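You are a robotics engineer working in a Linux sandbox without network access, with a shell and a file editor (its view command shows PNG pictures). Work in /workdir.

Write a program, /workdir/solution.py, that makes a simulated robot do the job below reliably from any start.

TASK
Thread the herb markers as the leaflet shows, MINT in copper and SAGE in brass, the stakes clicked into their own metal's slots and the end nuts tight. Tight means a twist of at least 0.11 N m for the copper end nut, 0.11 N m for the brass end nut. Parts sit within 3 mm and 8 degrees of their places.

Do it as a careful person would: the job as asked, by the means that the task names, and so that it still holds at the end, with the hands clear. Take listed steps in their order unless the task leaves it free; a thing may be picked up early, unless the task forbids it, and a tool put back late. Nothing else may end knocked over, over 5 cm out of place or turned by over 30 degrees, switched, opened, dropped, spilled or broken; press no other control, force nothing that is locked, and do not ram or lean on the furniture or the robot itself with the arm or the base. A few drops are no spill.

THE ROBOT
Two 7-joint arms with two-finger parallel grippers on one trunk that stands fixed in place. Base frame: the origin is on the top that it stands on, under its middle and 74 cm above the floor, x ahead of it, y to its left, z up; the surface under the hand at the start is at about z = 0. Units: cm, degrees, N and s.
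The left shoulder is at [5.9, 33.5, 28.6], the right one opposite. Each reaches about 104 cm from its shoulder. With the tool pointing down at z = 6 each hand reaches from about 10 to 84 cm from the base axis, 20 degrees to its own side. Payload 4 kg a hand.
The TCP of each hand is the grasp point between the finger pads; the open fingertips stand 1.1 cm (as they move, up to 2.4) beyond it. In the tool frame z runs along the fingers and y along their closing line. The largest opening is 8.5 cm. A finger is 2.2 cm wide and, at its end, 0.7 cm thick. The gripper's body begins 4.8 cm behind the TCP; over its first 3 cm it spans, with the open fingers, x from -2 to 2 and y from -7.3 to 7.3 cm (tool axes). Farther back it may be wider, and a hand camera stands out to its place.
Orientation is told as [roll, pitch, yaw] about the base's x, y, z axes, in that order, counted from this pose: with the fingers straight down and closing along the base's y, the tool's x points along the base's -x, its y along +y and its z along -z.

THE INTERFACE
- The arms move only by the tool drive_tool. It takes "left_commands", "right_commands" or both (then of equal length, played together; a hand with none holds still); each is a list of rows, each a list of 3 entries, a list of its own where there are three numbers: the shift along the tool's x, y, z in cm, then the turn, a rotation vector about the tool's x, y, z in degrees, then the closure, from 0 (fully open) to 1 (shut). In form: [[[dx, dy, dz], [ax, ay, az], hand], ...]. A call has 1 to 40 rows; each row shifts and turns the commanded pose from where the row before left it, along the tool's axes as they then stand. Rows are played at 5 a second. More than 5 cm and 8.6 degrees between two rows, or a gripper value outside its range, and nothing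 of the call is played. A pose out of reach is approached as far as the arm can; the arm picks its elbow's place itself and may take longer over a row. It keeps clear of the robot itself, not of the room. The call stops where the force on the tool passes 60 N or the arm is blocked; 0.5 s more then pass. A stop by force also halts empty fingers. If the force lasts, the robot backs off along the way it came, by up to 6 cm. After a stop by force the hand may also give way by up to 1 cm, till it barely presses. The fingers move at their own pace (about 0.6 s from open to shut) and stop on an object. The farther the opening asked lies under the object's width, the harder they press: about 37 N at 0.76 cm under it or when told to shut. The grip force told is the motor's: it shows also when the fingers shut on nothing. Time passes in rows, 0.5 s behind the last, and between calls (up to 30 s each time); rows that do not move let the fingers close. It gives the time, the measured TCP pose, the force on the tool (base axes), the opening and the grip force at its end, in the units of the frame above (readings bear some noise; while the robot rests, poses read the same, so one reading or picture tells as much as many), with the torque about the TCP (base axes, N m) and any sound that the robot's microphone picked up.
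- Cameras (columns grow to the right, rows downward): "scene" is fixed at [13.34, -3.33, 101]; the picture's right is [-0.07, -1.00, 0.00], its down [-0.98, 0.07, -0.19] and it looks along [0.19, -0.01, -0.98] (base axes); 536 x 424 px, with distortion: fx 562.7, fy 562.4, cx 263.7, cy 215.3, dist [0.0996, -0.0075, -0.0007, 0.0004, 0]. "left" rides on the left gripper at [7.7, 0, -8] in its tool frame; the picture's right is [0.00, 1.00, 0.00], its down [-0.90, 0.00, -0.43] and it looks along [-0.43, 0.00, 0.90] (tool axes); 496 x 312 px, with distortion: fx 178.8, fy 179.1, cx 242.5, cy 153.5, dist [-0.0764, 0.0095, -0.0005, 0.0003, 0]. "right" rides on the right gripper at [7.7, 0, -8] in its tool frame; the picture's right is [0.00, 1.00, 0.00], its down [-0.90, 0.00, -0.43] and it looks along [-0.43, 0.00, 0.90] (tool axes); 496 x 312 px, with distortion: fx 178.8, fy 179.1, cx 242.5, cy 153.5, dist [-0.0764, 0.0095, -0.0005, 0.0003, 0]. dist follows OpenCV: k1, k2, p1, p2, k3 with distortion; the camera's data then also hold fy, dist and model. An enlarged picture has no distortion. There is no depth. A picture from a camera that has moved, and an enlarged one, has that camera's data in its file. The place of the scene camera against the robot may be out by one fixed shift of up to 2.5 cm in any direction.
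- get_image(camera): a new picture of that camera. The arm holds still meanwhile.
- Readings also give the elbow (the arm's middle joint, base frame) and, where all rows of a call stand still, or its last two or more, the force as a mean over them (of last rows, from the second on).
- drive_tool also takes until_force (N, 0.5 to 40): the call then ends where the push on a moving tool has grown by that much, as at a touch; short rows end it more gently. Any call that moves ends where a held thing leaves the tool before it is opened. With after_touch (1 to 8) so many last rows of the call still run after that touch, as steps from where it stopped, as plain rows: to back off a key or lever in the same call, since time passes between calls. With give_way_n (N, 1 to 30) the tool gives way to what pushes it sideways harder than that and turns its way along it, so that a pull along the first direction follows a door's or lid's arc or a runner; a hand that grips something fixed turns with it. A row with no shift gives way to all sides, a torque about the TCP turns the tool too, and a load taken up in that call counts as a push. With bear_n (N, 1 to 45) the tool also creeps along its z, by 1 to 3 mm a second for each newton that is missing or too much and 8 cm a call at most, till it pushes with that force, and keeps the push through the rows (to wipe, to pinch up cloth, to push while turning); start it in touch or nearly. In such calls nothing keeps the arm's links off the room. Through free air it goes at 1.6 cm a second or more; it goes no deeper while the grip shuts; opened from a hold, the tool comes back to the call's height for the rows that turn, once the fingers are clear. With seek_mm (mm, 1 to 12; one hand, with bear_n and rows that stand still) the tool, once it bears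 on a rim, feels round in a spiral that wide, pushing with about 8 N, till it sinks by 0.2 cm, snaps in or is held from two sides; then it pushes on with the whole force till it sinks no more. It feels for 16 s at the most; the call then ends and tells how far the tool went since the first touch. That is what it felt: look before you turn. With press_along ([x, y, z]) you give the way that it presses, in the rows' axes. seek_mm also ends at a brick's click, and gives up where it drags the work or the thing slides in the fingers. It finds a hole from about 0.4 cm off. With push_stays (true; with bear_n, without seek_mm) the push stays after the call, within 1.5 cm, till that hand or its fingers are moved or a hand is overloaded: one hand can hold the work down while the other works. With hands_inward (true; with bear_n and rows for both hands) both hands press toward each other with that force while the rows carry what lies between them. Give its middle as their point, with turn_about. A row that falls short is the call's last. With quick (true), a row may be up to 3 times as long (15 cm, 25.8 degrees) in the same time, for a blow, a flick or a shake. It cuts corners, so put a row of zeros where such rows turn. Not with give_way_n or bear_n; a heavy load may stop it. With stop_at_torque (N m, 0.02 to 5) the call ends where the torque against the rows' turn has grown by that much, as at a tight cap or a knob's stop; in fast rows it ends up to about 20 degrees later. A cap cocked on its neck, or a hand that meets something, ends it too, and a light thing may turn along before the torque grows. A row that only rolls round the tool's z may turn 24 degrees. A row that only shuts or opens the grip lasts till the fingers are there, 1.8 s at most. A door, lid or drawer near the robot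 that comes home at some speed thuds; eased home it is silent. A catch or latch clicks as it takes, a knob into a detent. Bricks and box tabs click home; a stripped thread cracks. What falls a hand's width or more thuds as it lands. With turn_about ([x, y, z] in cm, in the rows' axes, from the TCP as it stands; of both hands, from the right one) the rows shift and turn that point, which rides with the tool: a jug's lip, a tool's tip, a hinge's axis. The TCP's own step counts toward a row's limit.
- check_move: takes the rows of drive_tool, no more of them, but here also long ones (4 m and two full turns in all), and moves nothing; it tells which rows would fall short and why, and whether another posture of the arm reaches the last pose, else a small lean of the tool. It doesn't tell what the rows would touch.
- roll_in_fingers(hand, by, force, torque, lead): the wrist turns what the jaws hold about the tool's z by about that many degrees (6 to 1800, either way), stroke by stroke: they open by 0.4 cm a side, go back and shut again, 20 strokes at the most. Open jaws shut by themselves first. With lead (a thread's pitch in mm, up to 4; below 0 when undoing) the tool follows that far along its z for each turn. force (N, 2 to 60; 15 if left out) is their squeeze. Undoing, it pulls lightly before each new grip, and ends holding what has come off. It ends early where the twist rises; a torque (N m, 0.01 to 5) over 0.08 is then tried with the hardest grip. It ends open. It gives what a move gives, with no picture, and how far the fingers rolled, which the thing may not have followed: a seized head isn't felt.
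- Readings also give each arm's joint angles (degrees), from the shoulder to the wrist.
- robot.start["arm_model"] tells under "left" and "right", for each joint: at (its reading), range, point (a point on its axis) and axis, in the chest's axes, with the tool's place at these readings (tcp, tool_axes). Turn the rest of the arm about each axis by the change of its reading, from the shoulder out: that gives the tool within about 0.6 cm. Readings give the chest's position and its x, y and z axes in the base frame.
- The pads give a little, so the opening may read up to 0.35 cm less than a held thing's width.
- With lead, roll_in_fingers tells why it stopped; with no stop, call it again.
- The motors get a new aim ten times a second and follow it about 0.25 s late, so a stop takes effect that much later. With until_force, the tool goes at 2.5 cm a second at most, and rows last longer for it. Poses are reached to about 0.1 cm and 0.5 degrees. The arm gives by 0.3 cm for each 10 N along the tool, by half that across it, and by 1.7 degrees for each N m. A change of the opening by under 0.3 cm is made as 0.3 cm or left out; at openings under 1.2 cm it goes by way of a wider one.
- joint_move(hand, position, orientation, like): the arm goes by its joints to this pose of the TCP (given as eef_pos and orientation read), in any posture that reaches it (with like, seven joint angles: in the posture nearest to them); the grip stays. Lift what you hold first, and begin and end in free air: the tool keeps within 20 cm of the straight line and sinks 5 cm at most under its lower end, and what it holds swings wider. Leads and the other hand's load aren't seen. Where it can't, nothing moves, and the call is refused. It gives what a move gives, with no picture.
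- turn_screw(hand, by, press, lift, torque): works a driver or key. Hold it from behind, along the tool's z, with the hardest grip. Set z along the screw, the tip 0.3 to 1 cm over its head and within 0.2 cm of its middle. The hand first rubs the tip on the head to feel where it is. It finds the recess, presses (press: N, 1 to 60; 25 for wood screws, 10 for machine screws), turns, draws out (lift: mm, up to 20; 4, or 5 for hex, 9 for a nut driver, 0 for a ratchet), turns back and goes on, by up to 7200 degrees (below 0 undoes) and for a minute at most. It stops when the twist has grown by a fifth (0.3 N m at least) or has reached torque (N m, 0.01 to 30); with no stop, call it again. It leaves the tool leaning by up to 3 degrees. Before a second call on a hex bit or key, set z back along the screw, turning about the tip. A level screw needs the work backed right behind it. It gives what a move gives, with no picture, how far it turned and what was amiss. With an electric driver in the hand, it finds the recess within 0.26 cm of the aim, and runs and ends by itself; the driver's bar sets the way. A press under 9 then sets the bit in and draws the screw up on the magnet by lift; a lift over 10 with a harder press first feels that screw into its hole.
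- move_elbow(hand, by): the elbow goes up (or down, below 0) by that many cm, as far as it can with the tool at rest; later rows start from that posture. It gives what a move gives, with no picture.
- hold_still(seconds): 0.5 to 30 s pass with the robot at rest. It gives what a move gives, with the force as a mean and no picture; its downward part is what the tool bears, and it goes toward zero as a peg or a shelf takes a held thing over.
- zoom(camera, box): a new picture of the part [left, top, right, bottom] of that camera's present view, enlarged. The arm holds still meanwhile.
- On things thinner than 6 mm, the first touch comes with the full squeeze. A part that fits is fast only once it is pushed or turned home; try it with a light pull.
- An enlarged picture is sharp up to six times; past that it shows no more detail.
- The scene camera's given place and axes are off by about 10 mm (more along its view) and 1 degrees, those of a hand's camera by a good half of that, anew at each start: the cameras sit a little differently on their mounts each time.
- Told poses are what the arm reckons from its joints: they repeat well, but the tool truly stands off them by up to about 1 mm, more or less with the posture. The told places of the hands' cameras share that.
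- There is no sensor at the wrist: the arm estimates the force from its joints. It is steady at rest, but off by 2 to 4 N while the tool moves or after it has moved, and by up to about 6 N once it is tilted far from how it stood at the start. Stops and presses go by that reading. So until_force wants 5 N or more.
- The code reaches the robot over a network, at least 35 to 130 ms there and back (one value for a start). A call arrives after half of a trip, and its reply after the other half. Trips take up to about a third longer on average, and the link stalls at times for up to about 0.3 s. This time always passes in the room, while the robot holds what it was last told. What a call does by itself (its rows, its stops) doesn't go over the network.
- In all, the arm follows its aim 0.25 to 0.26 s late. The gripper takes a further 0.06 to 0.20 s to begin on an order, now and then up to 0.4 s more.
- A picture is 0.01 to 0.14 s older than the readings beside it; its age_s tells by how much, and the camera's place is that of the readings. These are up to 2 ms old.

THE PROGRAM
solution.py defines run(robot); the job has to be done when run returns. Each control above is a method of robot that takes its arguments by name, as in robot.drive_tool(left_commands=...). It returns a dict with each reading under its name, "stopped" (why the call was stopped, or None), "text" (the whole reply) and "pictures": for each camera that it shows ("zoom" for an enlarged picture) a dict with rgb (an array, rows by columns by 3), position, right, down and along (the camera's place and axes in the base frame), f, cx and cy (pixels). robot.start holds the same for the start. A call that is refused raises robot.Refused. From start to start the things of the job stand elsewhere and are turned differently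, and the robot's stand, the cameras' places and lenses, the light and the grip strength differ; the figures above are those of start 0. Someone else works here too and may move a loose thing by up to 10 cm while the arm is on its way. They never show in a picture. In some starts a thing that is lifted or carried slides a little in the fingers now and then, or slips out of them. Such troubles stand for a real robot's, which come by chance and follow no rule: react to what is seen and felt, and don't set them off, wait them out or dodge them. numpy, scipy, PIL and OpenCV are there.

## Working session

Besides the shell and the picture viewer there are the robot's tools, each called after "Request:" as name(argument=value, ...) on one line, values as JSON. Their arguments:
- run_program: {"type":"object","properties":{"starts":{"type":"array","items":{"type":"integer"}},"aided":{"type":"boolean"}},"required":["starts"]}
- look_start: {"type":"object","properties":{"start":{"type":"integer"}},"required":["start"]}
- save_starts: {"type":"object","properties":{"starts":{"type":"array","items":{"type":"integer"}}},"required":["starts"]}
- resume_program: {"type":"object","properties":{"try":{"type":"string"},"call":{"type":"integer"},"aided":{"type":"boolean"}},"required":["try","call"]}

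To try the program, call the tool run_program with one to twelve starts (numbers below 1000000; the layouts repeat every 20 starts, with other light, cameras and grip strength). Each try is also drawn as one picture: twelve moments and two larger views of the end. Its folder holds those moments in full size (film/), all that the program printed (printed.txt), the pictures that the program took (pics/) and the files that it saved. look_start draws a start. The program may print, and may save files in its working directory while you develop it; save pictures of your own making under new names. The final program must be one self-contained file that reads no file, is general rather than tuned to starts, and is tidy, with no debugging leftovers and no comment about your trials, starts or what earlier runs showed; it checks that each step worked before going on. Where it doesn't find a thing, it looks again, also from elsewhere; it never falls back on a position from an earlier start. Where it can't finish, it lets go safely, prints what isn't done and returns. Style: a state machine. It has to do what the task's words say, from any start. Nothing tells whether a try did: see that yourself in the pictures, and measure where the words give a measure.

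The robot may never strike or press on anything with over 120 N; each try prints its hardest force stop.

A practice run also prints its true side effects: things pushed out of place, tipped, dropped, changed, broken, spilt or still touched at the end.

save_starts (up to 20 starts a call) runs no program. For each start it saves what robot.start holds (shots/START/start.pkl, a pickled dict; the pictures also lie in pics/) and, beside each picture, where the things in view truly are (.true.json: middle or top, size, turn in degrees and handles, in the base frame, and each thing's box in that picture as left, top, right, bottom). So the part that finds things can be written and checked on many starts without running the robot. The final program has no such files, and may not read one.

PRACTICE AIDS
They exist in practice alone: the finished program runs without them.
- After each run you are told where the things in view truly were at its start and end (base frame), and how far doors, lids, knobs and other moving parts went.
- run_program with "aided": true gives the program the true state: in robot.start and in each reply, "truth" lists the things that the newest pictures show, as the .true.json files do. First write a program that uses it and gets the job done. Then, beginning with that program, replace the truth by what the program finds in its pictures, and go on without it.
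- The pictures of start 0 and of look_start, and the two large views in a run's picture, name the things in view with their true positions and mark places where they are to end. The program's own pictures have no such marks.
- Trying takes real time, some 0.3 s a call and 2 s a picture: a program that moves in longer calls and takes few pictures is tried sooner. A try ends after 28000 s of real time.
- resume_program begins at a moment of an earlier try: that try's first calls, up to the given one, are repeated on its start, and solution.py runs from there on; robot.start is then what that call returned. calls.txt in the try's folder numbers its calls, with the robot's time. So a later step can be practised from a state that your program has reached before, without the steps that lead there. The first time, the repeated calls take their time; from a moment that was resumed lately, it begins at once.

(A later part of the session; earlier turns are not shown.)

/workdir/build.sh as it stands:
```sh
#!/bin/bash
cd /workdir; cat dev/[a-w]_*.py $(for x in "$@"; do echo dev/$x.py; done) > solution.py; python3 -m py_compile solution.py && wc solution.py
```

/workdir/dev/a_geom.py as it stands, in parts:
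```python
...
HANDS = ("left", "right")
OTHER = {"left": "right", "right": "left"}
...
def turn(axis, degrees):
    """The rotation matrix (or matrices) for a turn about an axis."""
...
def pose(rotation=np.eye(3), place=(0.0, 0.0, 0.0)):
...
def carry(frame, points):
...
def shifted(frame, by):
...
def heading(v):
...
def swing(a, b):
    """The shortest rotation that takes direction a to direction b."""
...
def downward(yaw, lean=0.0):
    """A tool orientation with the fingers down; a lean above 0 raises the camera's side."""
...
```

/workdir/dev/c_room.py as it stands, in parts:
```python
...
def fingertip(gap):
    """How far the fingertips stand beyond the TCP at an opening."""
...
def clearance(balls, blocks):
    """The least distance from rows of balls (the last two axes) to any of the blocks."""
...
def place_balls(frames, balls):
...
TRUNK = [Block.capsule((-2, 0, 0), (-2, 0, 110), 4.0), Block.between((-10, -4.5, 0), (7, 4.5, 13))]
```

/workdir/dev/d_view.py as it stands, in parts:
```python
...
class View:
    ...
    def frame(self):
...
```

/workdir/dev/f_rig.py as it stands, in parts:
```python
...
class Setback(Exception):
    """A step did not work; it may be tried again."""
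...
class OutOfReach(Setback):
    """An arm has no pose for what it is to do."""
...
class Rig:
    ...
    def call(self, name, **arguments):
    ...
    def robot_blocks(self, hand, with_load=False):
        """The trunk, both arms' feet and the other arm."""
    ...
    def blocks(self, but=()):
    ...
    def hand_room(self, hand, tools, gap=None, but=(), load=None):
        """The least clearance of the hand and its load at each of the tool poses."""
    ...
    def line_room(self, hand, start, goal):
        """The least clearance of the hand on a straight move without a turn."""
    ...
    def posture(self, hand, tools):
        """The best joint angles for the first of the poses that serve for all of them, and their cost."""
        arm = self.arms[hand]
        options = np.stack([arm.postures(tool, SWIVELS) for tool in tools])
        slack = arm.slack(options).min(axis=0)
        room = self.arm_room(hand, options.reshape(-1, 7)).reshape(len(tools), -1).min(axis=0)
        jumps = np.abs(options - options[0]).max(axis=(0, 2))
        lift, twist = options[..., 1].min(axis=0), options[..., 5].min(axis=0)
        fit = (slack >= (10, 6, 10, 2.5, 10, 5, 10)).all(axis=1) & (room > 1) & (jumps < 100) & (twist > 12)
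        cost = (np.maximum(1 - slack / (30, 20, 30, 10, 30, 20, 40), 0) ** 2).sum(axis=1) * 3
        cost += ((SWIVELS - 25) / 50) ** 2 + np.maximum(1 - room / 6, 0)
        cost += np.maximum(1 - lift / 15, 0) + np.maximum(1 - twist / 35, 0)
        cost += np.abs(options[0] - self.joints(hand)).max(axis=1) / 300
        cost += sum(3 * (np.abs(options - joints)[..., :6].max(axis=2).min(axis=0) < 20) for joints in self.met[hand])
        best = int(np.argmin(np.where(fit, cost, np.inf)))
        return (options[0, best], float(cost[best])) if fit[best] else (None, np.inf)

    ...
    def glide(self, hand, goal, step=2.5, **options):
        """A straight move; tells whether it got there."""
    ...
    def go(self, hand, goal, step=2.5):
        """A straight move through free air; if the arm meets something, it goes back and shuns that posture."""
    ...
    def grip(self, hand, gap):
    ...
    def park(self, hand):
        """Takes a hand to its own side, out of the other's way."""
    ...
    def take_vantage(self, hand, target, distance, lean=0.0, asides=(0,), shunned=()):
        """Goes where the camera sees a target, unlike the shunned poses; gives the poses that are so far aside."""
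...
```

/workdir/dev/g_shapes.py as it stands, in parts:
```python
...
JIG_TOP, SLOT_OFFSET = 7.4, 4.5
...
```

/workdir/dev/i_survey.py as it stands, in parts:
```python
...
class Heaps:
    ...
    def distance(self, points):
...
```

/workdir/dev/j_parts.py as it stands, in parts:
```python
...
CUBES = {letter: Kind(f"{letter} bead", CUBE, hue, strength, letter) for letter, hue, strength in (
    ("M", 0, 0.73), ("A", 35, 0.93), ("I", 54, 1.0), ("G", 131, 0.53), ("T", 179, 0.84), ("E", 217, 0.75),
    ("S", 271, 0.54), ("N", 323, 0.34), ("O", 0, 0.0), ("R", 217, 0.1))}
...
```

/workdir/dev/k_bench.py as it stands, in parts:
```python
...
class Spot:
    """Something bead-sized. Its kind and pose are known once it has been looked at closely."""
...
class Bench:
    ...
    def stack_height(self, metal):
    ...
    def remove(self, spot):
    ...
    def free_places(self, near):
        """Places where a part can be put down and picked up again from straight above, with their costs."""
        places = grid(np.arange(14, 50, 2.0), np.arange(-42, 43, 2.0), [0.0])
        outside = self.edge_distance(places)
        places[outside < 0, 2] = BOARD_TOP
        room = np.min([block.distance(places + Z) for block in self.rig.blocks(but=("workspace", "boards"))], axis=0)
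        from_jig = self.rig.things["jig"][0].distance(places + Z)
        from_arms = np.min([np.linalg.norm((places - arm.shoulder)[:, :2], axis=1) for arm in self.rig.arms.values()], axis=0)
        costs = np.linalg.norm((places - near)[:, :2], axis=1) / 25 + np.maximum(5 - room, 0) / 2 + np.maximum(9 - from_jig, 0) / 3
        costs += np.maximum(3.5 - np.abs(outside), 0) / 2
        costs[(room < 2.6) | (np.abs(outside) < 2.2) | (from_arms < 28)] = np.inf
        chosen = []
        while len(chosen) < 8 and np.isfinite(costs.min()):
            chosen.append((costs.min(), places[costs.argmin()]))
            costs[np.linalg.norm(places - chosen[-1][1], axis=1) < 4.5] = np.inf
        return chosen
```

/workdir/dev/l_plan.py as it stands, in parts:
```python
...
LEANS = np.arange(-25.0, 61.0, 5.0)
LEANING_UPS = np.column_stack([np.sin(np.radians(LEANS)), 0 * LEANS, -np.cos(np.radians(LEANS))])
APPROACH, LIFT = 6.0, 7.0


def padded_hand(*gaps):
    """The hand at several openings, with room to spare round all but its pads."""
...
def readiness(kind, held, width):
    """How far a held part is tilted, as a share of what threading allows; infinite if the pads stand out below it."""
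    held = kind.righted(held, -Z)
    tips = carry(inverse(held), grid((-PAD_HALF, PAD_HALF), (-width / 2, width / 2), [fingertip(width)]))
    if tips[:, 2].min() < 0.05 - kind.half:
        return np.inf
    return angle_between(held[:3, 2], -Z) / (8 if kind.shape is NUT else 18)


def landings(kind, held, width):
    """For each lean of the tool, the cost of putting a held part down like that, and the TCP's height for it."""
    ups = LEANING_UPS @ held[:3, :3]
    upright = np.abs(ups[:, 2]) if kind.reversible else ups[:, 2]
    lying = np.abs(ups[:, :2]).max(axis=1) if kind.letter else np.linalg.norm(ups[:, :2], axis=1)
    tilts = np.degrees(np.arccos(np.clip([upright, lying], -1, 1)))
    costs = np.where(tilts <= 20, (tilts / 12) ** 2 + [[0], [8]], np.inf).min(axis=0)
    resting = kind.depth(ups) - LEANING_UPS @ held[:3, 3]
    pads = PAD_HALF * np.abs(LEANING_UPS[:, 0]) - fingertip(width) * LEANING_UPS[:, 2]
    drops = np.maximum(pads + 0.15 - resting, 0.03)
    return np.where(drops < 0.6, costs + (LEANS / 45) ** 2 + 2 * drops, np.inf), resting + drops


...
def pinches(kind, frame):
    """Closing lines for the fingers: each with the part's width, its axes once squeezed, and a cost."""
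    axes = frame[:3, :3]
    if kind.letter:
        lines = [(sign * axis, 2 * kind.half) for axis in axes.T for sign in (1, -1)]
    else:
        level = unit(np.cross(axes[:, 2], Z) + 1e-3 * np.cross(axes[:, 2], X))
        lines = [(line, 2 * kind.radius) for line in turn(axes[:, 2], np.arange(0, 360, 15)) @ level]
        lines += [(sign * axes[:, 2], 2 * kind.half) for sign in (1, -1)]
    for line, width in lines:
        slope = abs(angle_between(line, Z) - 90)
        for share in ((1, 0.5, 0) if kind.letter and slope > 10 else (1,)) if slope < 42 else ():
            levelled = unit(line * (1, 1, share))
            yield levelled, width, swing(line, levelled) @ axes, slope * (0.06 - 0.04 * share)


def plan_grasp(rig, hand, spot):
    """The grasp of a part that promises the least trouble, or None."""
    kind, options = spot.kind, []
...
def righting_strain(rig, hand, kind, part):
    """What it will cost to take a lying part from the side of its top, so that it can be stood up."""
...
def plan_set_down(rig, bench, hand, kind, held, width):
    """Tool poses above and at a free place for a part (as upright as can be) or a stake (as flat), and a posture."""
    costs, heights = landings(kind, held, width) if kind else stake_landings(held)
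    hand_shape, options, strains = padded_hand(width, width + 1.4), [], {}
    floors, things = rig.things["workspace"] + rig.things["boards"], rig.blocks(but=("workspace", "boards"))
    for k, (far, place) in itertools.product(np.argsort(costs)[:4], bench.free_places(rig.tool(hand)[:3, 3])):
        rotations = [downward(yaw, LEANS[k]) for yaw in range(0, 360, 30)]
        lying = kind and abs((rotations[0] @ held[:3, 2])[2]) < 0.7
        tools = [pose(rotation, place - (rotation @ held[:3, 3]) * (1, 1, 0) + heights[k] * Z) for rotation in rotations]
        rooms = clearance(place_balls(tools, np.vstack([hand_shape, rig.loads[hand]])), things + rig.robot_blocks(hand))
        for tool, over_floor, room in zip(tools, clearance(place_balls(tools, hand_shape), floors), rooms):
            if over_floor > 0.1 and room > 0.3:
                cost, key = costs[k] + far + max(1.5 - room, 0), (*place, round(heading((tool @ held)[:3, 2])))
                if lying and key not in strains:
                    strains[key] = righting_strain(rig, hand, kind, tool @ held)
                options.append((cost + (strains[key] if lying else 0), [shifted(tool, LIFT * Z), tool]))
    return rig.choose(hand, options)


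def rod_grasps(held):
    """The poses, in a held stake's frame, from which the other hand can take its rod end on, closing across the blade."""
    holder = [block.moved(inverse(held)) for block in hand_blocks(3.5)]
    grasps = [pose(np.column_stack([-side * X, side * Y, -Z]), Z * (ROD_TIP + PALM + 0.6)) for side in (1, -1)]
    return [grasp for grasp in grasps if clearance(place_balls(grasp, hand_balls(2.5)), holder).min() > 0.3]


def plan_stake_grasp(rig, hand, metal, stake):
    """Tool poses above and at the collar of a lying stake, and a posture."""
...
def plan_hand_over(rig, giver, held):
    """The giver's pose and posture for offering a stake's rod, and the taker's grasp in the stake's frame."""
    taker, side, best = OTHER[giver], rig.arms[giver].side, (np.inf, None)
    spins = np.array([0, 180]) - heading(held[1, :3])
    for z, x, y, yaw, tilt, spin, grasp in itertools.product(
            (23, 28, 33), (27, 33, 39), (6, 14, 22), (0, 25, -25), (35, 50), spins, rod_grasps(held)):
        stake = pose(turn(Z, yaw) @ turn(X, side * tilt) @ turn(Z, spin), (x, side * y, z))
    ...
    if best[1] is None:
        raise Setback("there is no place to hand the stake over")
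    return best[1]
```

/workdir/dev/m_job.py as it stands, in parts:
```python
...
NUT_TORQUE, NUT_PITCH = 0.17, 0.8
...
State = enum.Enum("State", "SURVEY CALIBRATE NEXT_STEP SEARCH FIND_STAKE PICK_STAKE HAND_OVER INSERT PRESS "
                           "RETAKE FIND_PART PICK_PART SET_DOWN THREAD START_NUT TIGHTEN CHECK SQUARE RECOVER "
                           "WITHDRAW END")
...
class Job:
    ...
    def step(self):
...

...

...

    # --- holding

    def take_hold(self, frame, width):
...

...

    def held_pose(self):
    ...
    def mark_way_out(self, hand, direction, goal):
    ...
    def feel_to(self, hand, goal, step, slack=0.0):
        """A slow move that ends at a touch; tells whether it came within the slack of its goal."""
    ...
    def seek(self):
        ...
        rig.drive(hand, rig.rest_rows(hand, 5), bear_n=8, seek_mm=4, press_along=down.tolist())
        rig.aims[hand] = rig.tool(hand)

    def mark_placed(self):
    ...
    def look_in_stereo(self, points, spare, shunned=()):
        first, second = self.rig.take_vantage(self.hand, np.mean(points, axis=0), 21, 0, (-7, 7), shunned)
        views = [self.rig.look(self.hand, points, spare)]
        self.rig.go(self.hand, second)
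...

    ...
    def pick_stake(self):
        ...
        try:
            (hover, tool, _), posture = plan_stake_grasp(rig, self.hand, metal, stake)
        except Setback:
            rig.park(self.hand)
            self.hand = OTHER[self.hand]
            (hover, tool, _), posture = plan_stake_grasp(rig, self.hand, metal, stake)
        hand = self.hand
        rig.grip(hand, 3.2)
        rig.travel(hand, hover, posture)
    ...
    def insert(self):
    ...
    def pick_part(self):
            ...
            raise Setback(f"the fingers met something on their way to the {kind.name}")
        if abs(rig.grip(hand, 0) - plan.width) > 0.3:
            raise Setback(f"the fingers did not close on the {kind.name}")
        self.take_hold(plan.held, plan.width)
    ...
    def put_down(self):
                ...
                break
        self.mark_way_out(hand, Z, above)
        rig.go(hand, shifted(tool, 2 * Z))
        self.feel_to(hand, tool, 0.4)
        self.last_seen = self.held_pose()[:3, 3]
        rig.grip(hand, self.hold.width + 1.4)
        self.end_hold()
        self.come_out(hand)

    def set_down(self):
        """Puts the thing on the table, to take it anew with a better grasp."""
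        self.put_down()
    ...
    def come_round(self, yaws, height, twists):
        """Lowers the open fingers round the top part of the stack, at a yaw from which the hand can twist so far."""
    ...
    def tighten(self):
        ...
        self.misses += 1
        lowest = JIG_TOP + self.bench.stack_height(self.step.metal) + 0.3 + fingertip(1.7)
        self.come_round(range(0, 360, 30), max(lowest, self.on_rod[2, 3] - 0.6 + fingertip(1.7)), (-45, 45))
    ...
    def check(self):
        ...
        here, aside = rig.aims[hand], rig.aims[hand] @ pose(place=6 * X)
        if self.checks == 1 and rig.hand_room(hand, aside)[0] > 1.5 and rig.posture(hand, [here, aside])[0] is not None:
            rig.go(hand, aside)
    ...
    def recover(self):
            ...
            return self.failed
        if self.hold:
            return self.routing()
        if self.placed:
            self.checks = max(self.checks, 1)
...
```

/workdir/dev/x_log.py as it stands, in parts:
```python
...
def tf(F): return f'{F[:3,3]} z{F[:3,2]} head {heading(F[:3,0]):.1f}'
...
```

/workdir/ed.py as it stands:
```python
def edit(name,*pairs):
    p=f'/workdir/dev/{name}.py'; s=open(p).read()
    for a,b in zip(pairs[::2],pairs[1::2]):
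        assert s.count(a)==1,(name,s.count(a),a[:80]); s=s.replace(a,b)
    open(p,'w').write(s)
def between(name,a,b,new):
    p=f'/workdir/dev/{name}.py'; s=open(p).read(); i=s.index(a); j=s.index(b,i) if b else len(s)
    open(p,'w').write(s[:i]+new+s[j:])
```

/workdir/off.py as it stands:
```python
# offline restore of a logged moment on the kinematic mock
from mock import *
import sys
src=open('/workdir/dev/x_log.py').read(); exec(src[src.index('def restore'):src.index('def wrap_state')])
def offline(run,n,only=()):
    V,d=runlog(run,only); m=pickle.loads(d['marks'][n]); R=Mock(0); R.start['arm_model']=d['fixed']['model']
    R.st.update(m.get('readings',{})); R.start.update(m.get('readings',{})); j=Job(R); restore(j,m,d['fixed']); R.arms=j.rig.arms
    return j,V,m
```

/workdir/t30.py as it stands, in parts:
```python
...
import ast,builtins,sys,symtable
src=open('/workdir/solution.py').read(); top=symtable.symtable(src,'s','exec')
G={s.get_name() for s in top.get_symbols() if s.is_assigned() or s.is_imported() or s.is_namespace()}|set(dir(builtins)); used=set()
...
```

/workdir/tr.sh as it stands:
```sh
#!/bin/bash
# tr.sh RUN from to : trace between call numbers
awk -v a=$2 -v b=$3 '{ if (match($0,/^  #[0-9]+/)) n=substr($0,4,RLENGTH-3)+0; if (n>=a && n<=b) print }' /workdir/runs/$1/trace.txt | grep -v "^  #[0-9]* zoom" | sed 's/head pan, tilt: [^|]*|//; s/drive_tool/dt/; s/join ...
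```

```bash
cd /workdir && cat > /tmp/e.py <<'EOF'
import sys; sys.path.insert(0,'/workdir')
from ed import *
edit('f_rig','''        fit = (slack >= (10, 6, 10, 2.5, 10, 5, 10)).all(axis=1) & (room > 1) & (jumps < 100) & (twist > 12)
''','''        fit = (slack >= (10, 6, 10, 2.5, 10, 5, 10)).all(axis=1) & (room > 1) & (jumps < 100) & (twist > 12)
        fit &= carry(tools[0], -arm.links[2] * Z)[0] > -3
''')
edit('k_bench','''        costs += np.maximum(3.5 - np.abs(outside), 0) / 2
''','''        costs += np.maximum(3.5 - np.abs(outside), 0) / 2 + np.maximum(14 - TRUNK[1].distance(places + Z), 0) / 4
''','while len(chosen) < 8 and','while len(chosen) < 24 and')
edit('l_plan','''    costs = np.where(tilts <= 20, (tilts / 12) ** 2 + [[0], [8]], np.inf).min(axis=0)
''','''    costs = np.where(tilts <= 20, (tilts / 12) ** 2 + [[0], [8]], 14 + tilts / 10).min(axis=0)
''','''    return np.where(drops < 0.6, costs + (LEANS / 45) ** 2 + 2 * drops, np.inf), resting + drops
''','''    return costs + (LEANS / 45) ** 2 + 2 * drops + 12 * (drops > 0.6), resting + drops
''',
'''    """How far a held part is tilted, as a share of what threading allows; infinite if the pads stand out below it."""
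''','''    """How far a held part is tilted, as a share of what threading allows; infinite if it is held too low or crookedly."""
''','''    if tips[:, 2].min() < 0.05 - kind.half:
''','''    if tips[:, 2].min() < 0.05 - kind.half or width > WIDEST:
''','''APPROACH, LIFT = 6.0, 7.0
''','''APPROACH, LIFT = 6.0, 7.0
WIDEST = 1.9
''',
'''            yield levelled, width, swing(line, levelled) @ axes, slope * (0.06 - 0.04 * share)
''','''            yield levelled, width, swing(line, levelled) @ axes, slope * (0.06 - 0.04 * share)
        for askew in (-30, -15, 15, 30, 45) if kind.letter and slope < 10 else ():
            crooked = turn(Z, askew) @ line
            yield crooked, 2 * kind.half * np.abs(crooked @ axes).sum(), axes, 10
''')
between('l_plan','    hand_shape, options, strains','def rod_grasps','''    hand_shape, strains, best = padded_hand(width, width + 1.4), {}, (np.inf, None, None)
    floors, things = rig.things["workspace"] + rig.things["boards"], rig.blocks(but=("workspace", "boards"))
    pairs = [(cost + far, k, place) for k, cost in enumerate(costs) for far, place in bench.free_places(rig.tool(hand)[:3, 3])]
    for rank, (bound, k, place) in enumerate(sorted(pairs, key=lambda pair: pair[0])):
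        if bound + rank / 50 >= best[0]:
            break
        rotations = [downward(yaw, LEANS[k]) for yaw in range(0, 360, 30)]
        lying = kind and abs((rotations[0] @ held[:3, 2])[2]) < 0.7
        tools = [pose(rotation, place - (rotation @ held[:3, 3]) * (1, 1, 0) + heights[k] * Z) for rotation in rotations]
        rooms = clearance(place_balls(tools, np.vstack([hand_shape, rig.loads[hand]])), things + rig.robot_blocks(hand))
        for tool, over_floor, room in zip(tools, clearance(place_balls(tools, hand_shape), floors), rooms):
            if over_floor > 0.1 and room > 0.3:
                poses, key = [shifted(tool, LIFT * Z), tool], (*place, round(heading((tool @ held)[:3, 2])))
                posture, strain = rig.posture(hand, poses)
                cost = bound + max(1.5 - room, 0) + strain
                if lying and cost < best[0]:
                    if key not in strains:
                        strains[key] = righting_strain(rig, hand, kind, tool @ held)
                    cost += strains[key]
                best = min(best, (cost, poses, posture), key=lambda row: row[0])
    if best[1] is None:
        raise OutOfReach("there is no place to put it down")
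    return best[1:]


''')
edit('l_plan','''    pairs = [(cost + far, k, place) for k, cost in enumerate(costs) for far, place in bench.free_places(rig.tool(hand)[:3, 3])]
''','''    pairs = [(cost + far, k, place) for far, place in bench.free_places(rig.tool(hand)[:3, 3]) for k, cost in enumerate(costs)]
''','raise Setback("there is no place to hand the stake over")','raise OutOfReach("there is no place to hand the stake over")')
edit('m_job','''    # --- holding
''','''    def with_either_hand(self, action):
        """Does something with the working hand; where that cannot reach, the other one takes over."""
        try:
            return action()
        except OutOfReach:
            self.rig.park(self.hand)
            self.hand = OTHER[self.hand]
            return action()

    # --- holding
''','''        first, second = self.rig.take_vantage(self.hand, np.mean(points, axis=0), 21, 0, (-7, 7), shunned)
''','''        second = self.with_either_hand(
            lambda: self.rig.take_vantage(self.hand, np.mean(points, axis=0), 21, 0, (-7, 7), shunned))[1]
''','''        try:
            (hover, tool, _), posture = plan_stake_grasp(rig, self.hand, metal, stake)
        except Setback:
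            rig.park(self.hand)
            self.hand = OTHER[self.hand]
            (hover, tool, _), posture = plan_stake_grasp(rig, self.hand, metal, stake)
''','''        (hover, tool, _), posture = self.with_either_hand(lambda: plan_stake_grasp(rig, self.hand, metal, stake))
''','''        if abs(rig.grip(hand, 0) - plan.width) > 0.3:
''','''        if not min(plan.width, 1.8) - 0.3 < rig.grip(hand, 0) < plan.width + 0.3:
''','rig.hand_room(hand, aside)[0] > 1.5','rig.line_room(hand, here, aside) > 1.5',
'''        self.mark_way_out(hand, Z, above)
        rig.go(hand, shifted(tool, 2 * Z))
        self.feel_to(hand, tool, 0.4)
        self.last_seen = self.held_pose()[:3, 3]
''','''        rig.go(hand, shifted(tool, 2 * Z))
        self.lower_and_let_go(tool)

    def lower_and_let_go(self, tool):
        rig, hand = self.rig, self.hand
        self.feel_to(hand, tool, 0.4)
        self.last_seen = self.held_pose()[:3, 3]
        self.mark_way_out(hand, Z, shifted(rig.aims[hand], LIFT * Z))
''','''        rig.go(hand, shifted(tool, 2 * Z))
        self.lower_and_let_go(tool)
''','''        self.mark_way_out(hand, Z, above)
        rig.go(hand, shifted(tool, 2 * Z))
        self.lower_and_let_go(tool)
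''','''        if self.hold:
            self.put_down()
        for hand''','''        if self.hold and self.failed is State.WITHDRAW:
            lowest = place_balls(self.rig.aims[self.hand], self.rig.loads[self.hand])[..., 2].min()
            self.lower_and_let_go(shifted(self.rig.aims[self.hand], (0.9 - lowest) * Z))
        elif self.hold:
            self.put_down()
        for hand''')
between('m_job','        lowest = JIG_TOP + self.bench.stack_height(self.step.metal) + 0.3','            rig.aims[hand] = rig.tool(hand)\n            if "torque asked"','''        height = JIG_TOP + self.bench.stack_height(self.step.metal) + 0.6 + fingertip(1.7)
        self.come_round(range(0, 360, 30), height, (-45, 45))
        for _ in range(7):
            rig.glide(hand, shifted(rig.aims[hand], (height - rig.aims[hand][2, 3]) * Z))
            reply = rig.call("roll_in_fingers", hand=hand, by=480, force=15, torque=NUT_TORQUE, lead=NUT_PITCH)
''')
EOF
python3 /tmp/e.py && ./build.sh && python3 t30.py; time python3 t53.py 2>&1 | cut -c1-300
```

```text
  2357  14299 118176 solution.py
unused globals ['Step', '_', 'pattern', 'run']
021_start21 133 PICK_PART jig [27.62 -6.19  7.4 ] z[0. 0. 1.] head -97.6
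  route ok right 1 1.0s turn 84.0 [[21.0, -11.0, 15.0], [21.0, -17.0, 14.0], [21.0, -17.0, 9.0]]
021_start21 487 SET_DOWN jig [27.59 -6.17  7.4 ] z[0. 0. 1.] head -97.7
  route ok left 1 0.3s turn 251.0 [[38.0, 6.0, 10.0], [34.0, -12.0, 42.0], [46.0, -35.0, 9.0]]
021_start25 474 SET_DOWN jig [25.13 -1.92  7.4 ] z[-0.  0.  1.] head 127.7
  route ok left 2 1.9s turn 146.0 [[36.0, 9.0, 10.0], [38.0, -9.0, 24.0], [9.0, -13.0, 31.0], [46.0, -30.0, 9.0]]
021_start24 200 PICK_PART jig [ 29.76 -10.66   7.4 ] z[ 0. -0.  1.] head -16.0
  route ok right 0 0.0s turn 9.0 [[44.0, -33.0, 13.0], [48.0, -40.0, 9.0]]
021_start22 466 PICK_PART jig [23.44 -5.38  7.4 ] z[0. 0. 1.] head 43.2
  route ok left 0 0.0s turn 94.0 [[15.0, 6.0, 10.0], [40.0, 40.0, 32.0]]
  route ok right 1 0.5s turn 121.0 [[40.0, -40.0, 32.0], [24.0, -5.0, 40.0], [5.0, 13.0, 9.0]]
021_start22 488 PICK_PART jig [23.47 -5.34  7.4 ] z[0. 0. 1.] head 43.1
  route ok left 0 0.0s turn 94.0 [[15.0, 6.0, 10.0], [40.0, 40.0, 32.0]]
  route ok right 1 0.5s turn 121.0 [[40.0, -40.0, 32.0], [24.0, -5.0, 40.0], [5.0, 13.0, 9.0]]
real	0m10.452s
user	0m10.470s
sys	0m0.180s
```

```bash
cd /workdir && ./tr.sh 021_start26 270 286 220 | grep -v "^  #" | head; cat > t55.py <<'EOF'
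from off import *
import time
j,V,m=offline('021_start26',275); rig,b=j.rig,j.bench
s=j.spot; print(tf(s.frame),tf(b.jig))
def test(place,yaw,kind=CUBES['T'],rot=np.eye(3)):
    s=Spot(np.array(place,float),np.zeros(2)); s.kind=kind; s.frame=pose(turn(Z,yaw)@rot,place); out=[]
    for h in HANDS:
        rig.park(OTHER[h]); t=time.time(); p=plan_grasp(rig,h,s); out.append(f'{h} '+('None' if p is None else f'{p.cost:.1f} w{p.width:.1f} z{p.tool[:3,2]}')+f' {time.time()-t:.0f}s')
    print(place,yaw,out)
b.remove(s)
test(s.place,0,rot=s.frame[:3,:3]); test((*s.place[:2],.9),0,rot=s.frame[:3,:3])
for p,y in(((8,-3,.9),0),((8.3,0,.9),45),((10,0,.9),45),((12,0,.9),30),((5,8,.9),20),((5,14,.9),20),((8,22,.9),20),((14,33,.9),10)): test(p,y)
for loc,y in(((0,5.8),0),((0,6.1),45),((0,7),30),((10,0),0),((10.4,0),45),((3,4.3),0)):
    p=carry(b.jig,(*loc,0))*(1,1,0)+(0,0,.9 if loc[1]!=4.3 else 1.5); test(p,heading(b.jig[:3,0])+y)
EOF
time python3 t55.py
```

```text
    track_jig: moved 0.13141974570694478 share 0.91 [35.1  -7.45  7.4 ] z[0. 0. 1.] head 82.6
    take_in: stakes {} spots (42,41 N ) (39,43 co) (38,47 S ) (38,45 R ) (37,10 R ) (37,16 R ) (35,31 G ) (26,14 S ) (24,29 A ) (22,15 N ) (43,-45 T ) (42,-40 br) (38,-16 R ) (32,1 R ) (30,-32 co) (43,11 br) (31,5 N ) (3
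== FIND_PART after #271 t=538 : T bead on the copper stake
    recognise: [ 7.89 -3.05  0.9 ] floors [0.0] -> T bead [ 8.09 -2.99  1.38] z[ 0.83 -0.55  0.  ] head 56.6 level True [truth teal letter bead err [0.09 0.11 0.48] yaw -34.0]
== FIND_PART after #275 t=544 : T bead on the copper stake
== PICK_PART after #275 t=544 : T bead on the copper stake
    plan_grasp: left None
    plan_grasp: right None
  SETBACK there is no way to grasp the T bead
  cpu 6.5
[ 8.09 -2.99  0.9 ] z[ 0.83 -0.55  0.  ] head 56.6 [35.1  -7.45  7.4 ] z[0. 0. 1.] head 82.6
[ 8.09 -2.99  0.9 ] 0 ['left 21.8 w2.2 z[-0.47  0.16 -0.87] 2s', 'right 22.0 w2.2 z[-0.47  0.16 -0.87] 2s']
(np.float64(8.091724308610738), np.float64(-2.9926312614409563), 0.9) 0 ['left 21.8 w2.2 z[-0.47  0.16 -0.87] 2s', 'right 22.0 w2.2 z[-0.47  0.16 -0.87] 2s']
(8, -3, 0.9) 0 ['left 8.3 w1.8 z[-0.42  0.   -0.91] 1s', 'right 8.2 w1.8 z[-0.42  0.   -0.91] 1s']
(8.3, 0, 0.9) 45 ['left 16.7 w2.5 z[-0.42 -0.   -0.91] 8s', 'right 16.4 w2.5 z[-0.42 -0.   -0.91] 8s']
(10, 0, 0.9) 45 ['left 6.9 w1.8 z[-0.35  0.35 -0.87] 1s', 'right 7.0 w1.8 z[-0.35 -0.35 -0.87] 1s']
(12, 0, 0.9) 30 ['left 3.0 w1.8 z[-0.15 -0.09 -0.98] 1s', 'right 2.1 w1.8 z[-0.15 -0.09 -0.98] 1s']
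(5, 8, 0.9) 20 ['left 8.4 w1.8 z[-0.72 -0.26 -0.64] 1s', 'right 4.3 w1.8 z[ 0.06 -0.16 -0.98] 1s']
(5, 14, 0.9) 20 ['left 4.4 w1.8 z[-0.06  0.16 -0.98] 0s', 'right 0.7 w1.8 z[ 0.  0. -1.] 0s']
(8, 22, 0.9) 20 ['left 5.9 w1.8 z[-0.17  0.47 -0.87] 0s', 'right 3.6 w1.8 z[-0.03  0.08 -1.  ] 0s']
(14, 33, 0.9) 10 ['left 8.7 w1.8 z[-0.7  -0.12 -0.71] 1s', 'right 7.4 w1.8 z[-0.25 -0.04 -0.97] 1s']
[29.34 -6.71  0.9 ] 82.62413004219398 ['left 1.5 w1.8 z[ 0.  0. -1.] 1s', 'right 1.9 w1.8 z[ 0.  0. -1.] 1s']
[29.05 -6.67  0.9 ] 127.62413004219398 ['left 8.2 w1.8 z[ 0.4   0.31 -0.87] 3s', 'right 8.2 w1.8 z[ 0.31 -0.4  -0.87] 3s']
[28.15 -6.55  0.9 ] 112.62413004219398 ['left 3.0 w1.8 z[ 0.08  0.03 -1.  ] 1s', 'right 3.4 w1.8 z[ 0.08  0.03 -1.  ] 1s']
[36.38  2.47  0.9 ] 82.62413004219398 ['left 3.3 w1.8 z[-0.01 -0.09 -1.  ] 1s', 'right 2.6 w1.8 z[-0.01 -0.09 -1.  ] 1s']
[36.43  2.86  0.9 ] 127.62413004219398 ['left 8.7 w1.8 z[-0.4  -0.31 -0.87] 3s', 'right 9.0 w1.8 z[ 0.31 -0.4  -0.87] 4s']
[31.22 -3.92  1.5 ] 82.62413004219398 ['left 4.1 w1.8 z[ 0.17 -0.02 -0.98] 1s', 'right 4.4 w1.8 z[ 0.17 -0.02 -0.98] 1s']
real	0m58.598s
user	0m58.730s
sys	0m0.056s
```

```bash
cd /workdir
./build.sh x_log
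```

```text
  2466  14926 126537 solution.py
```

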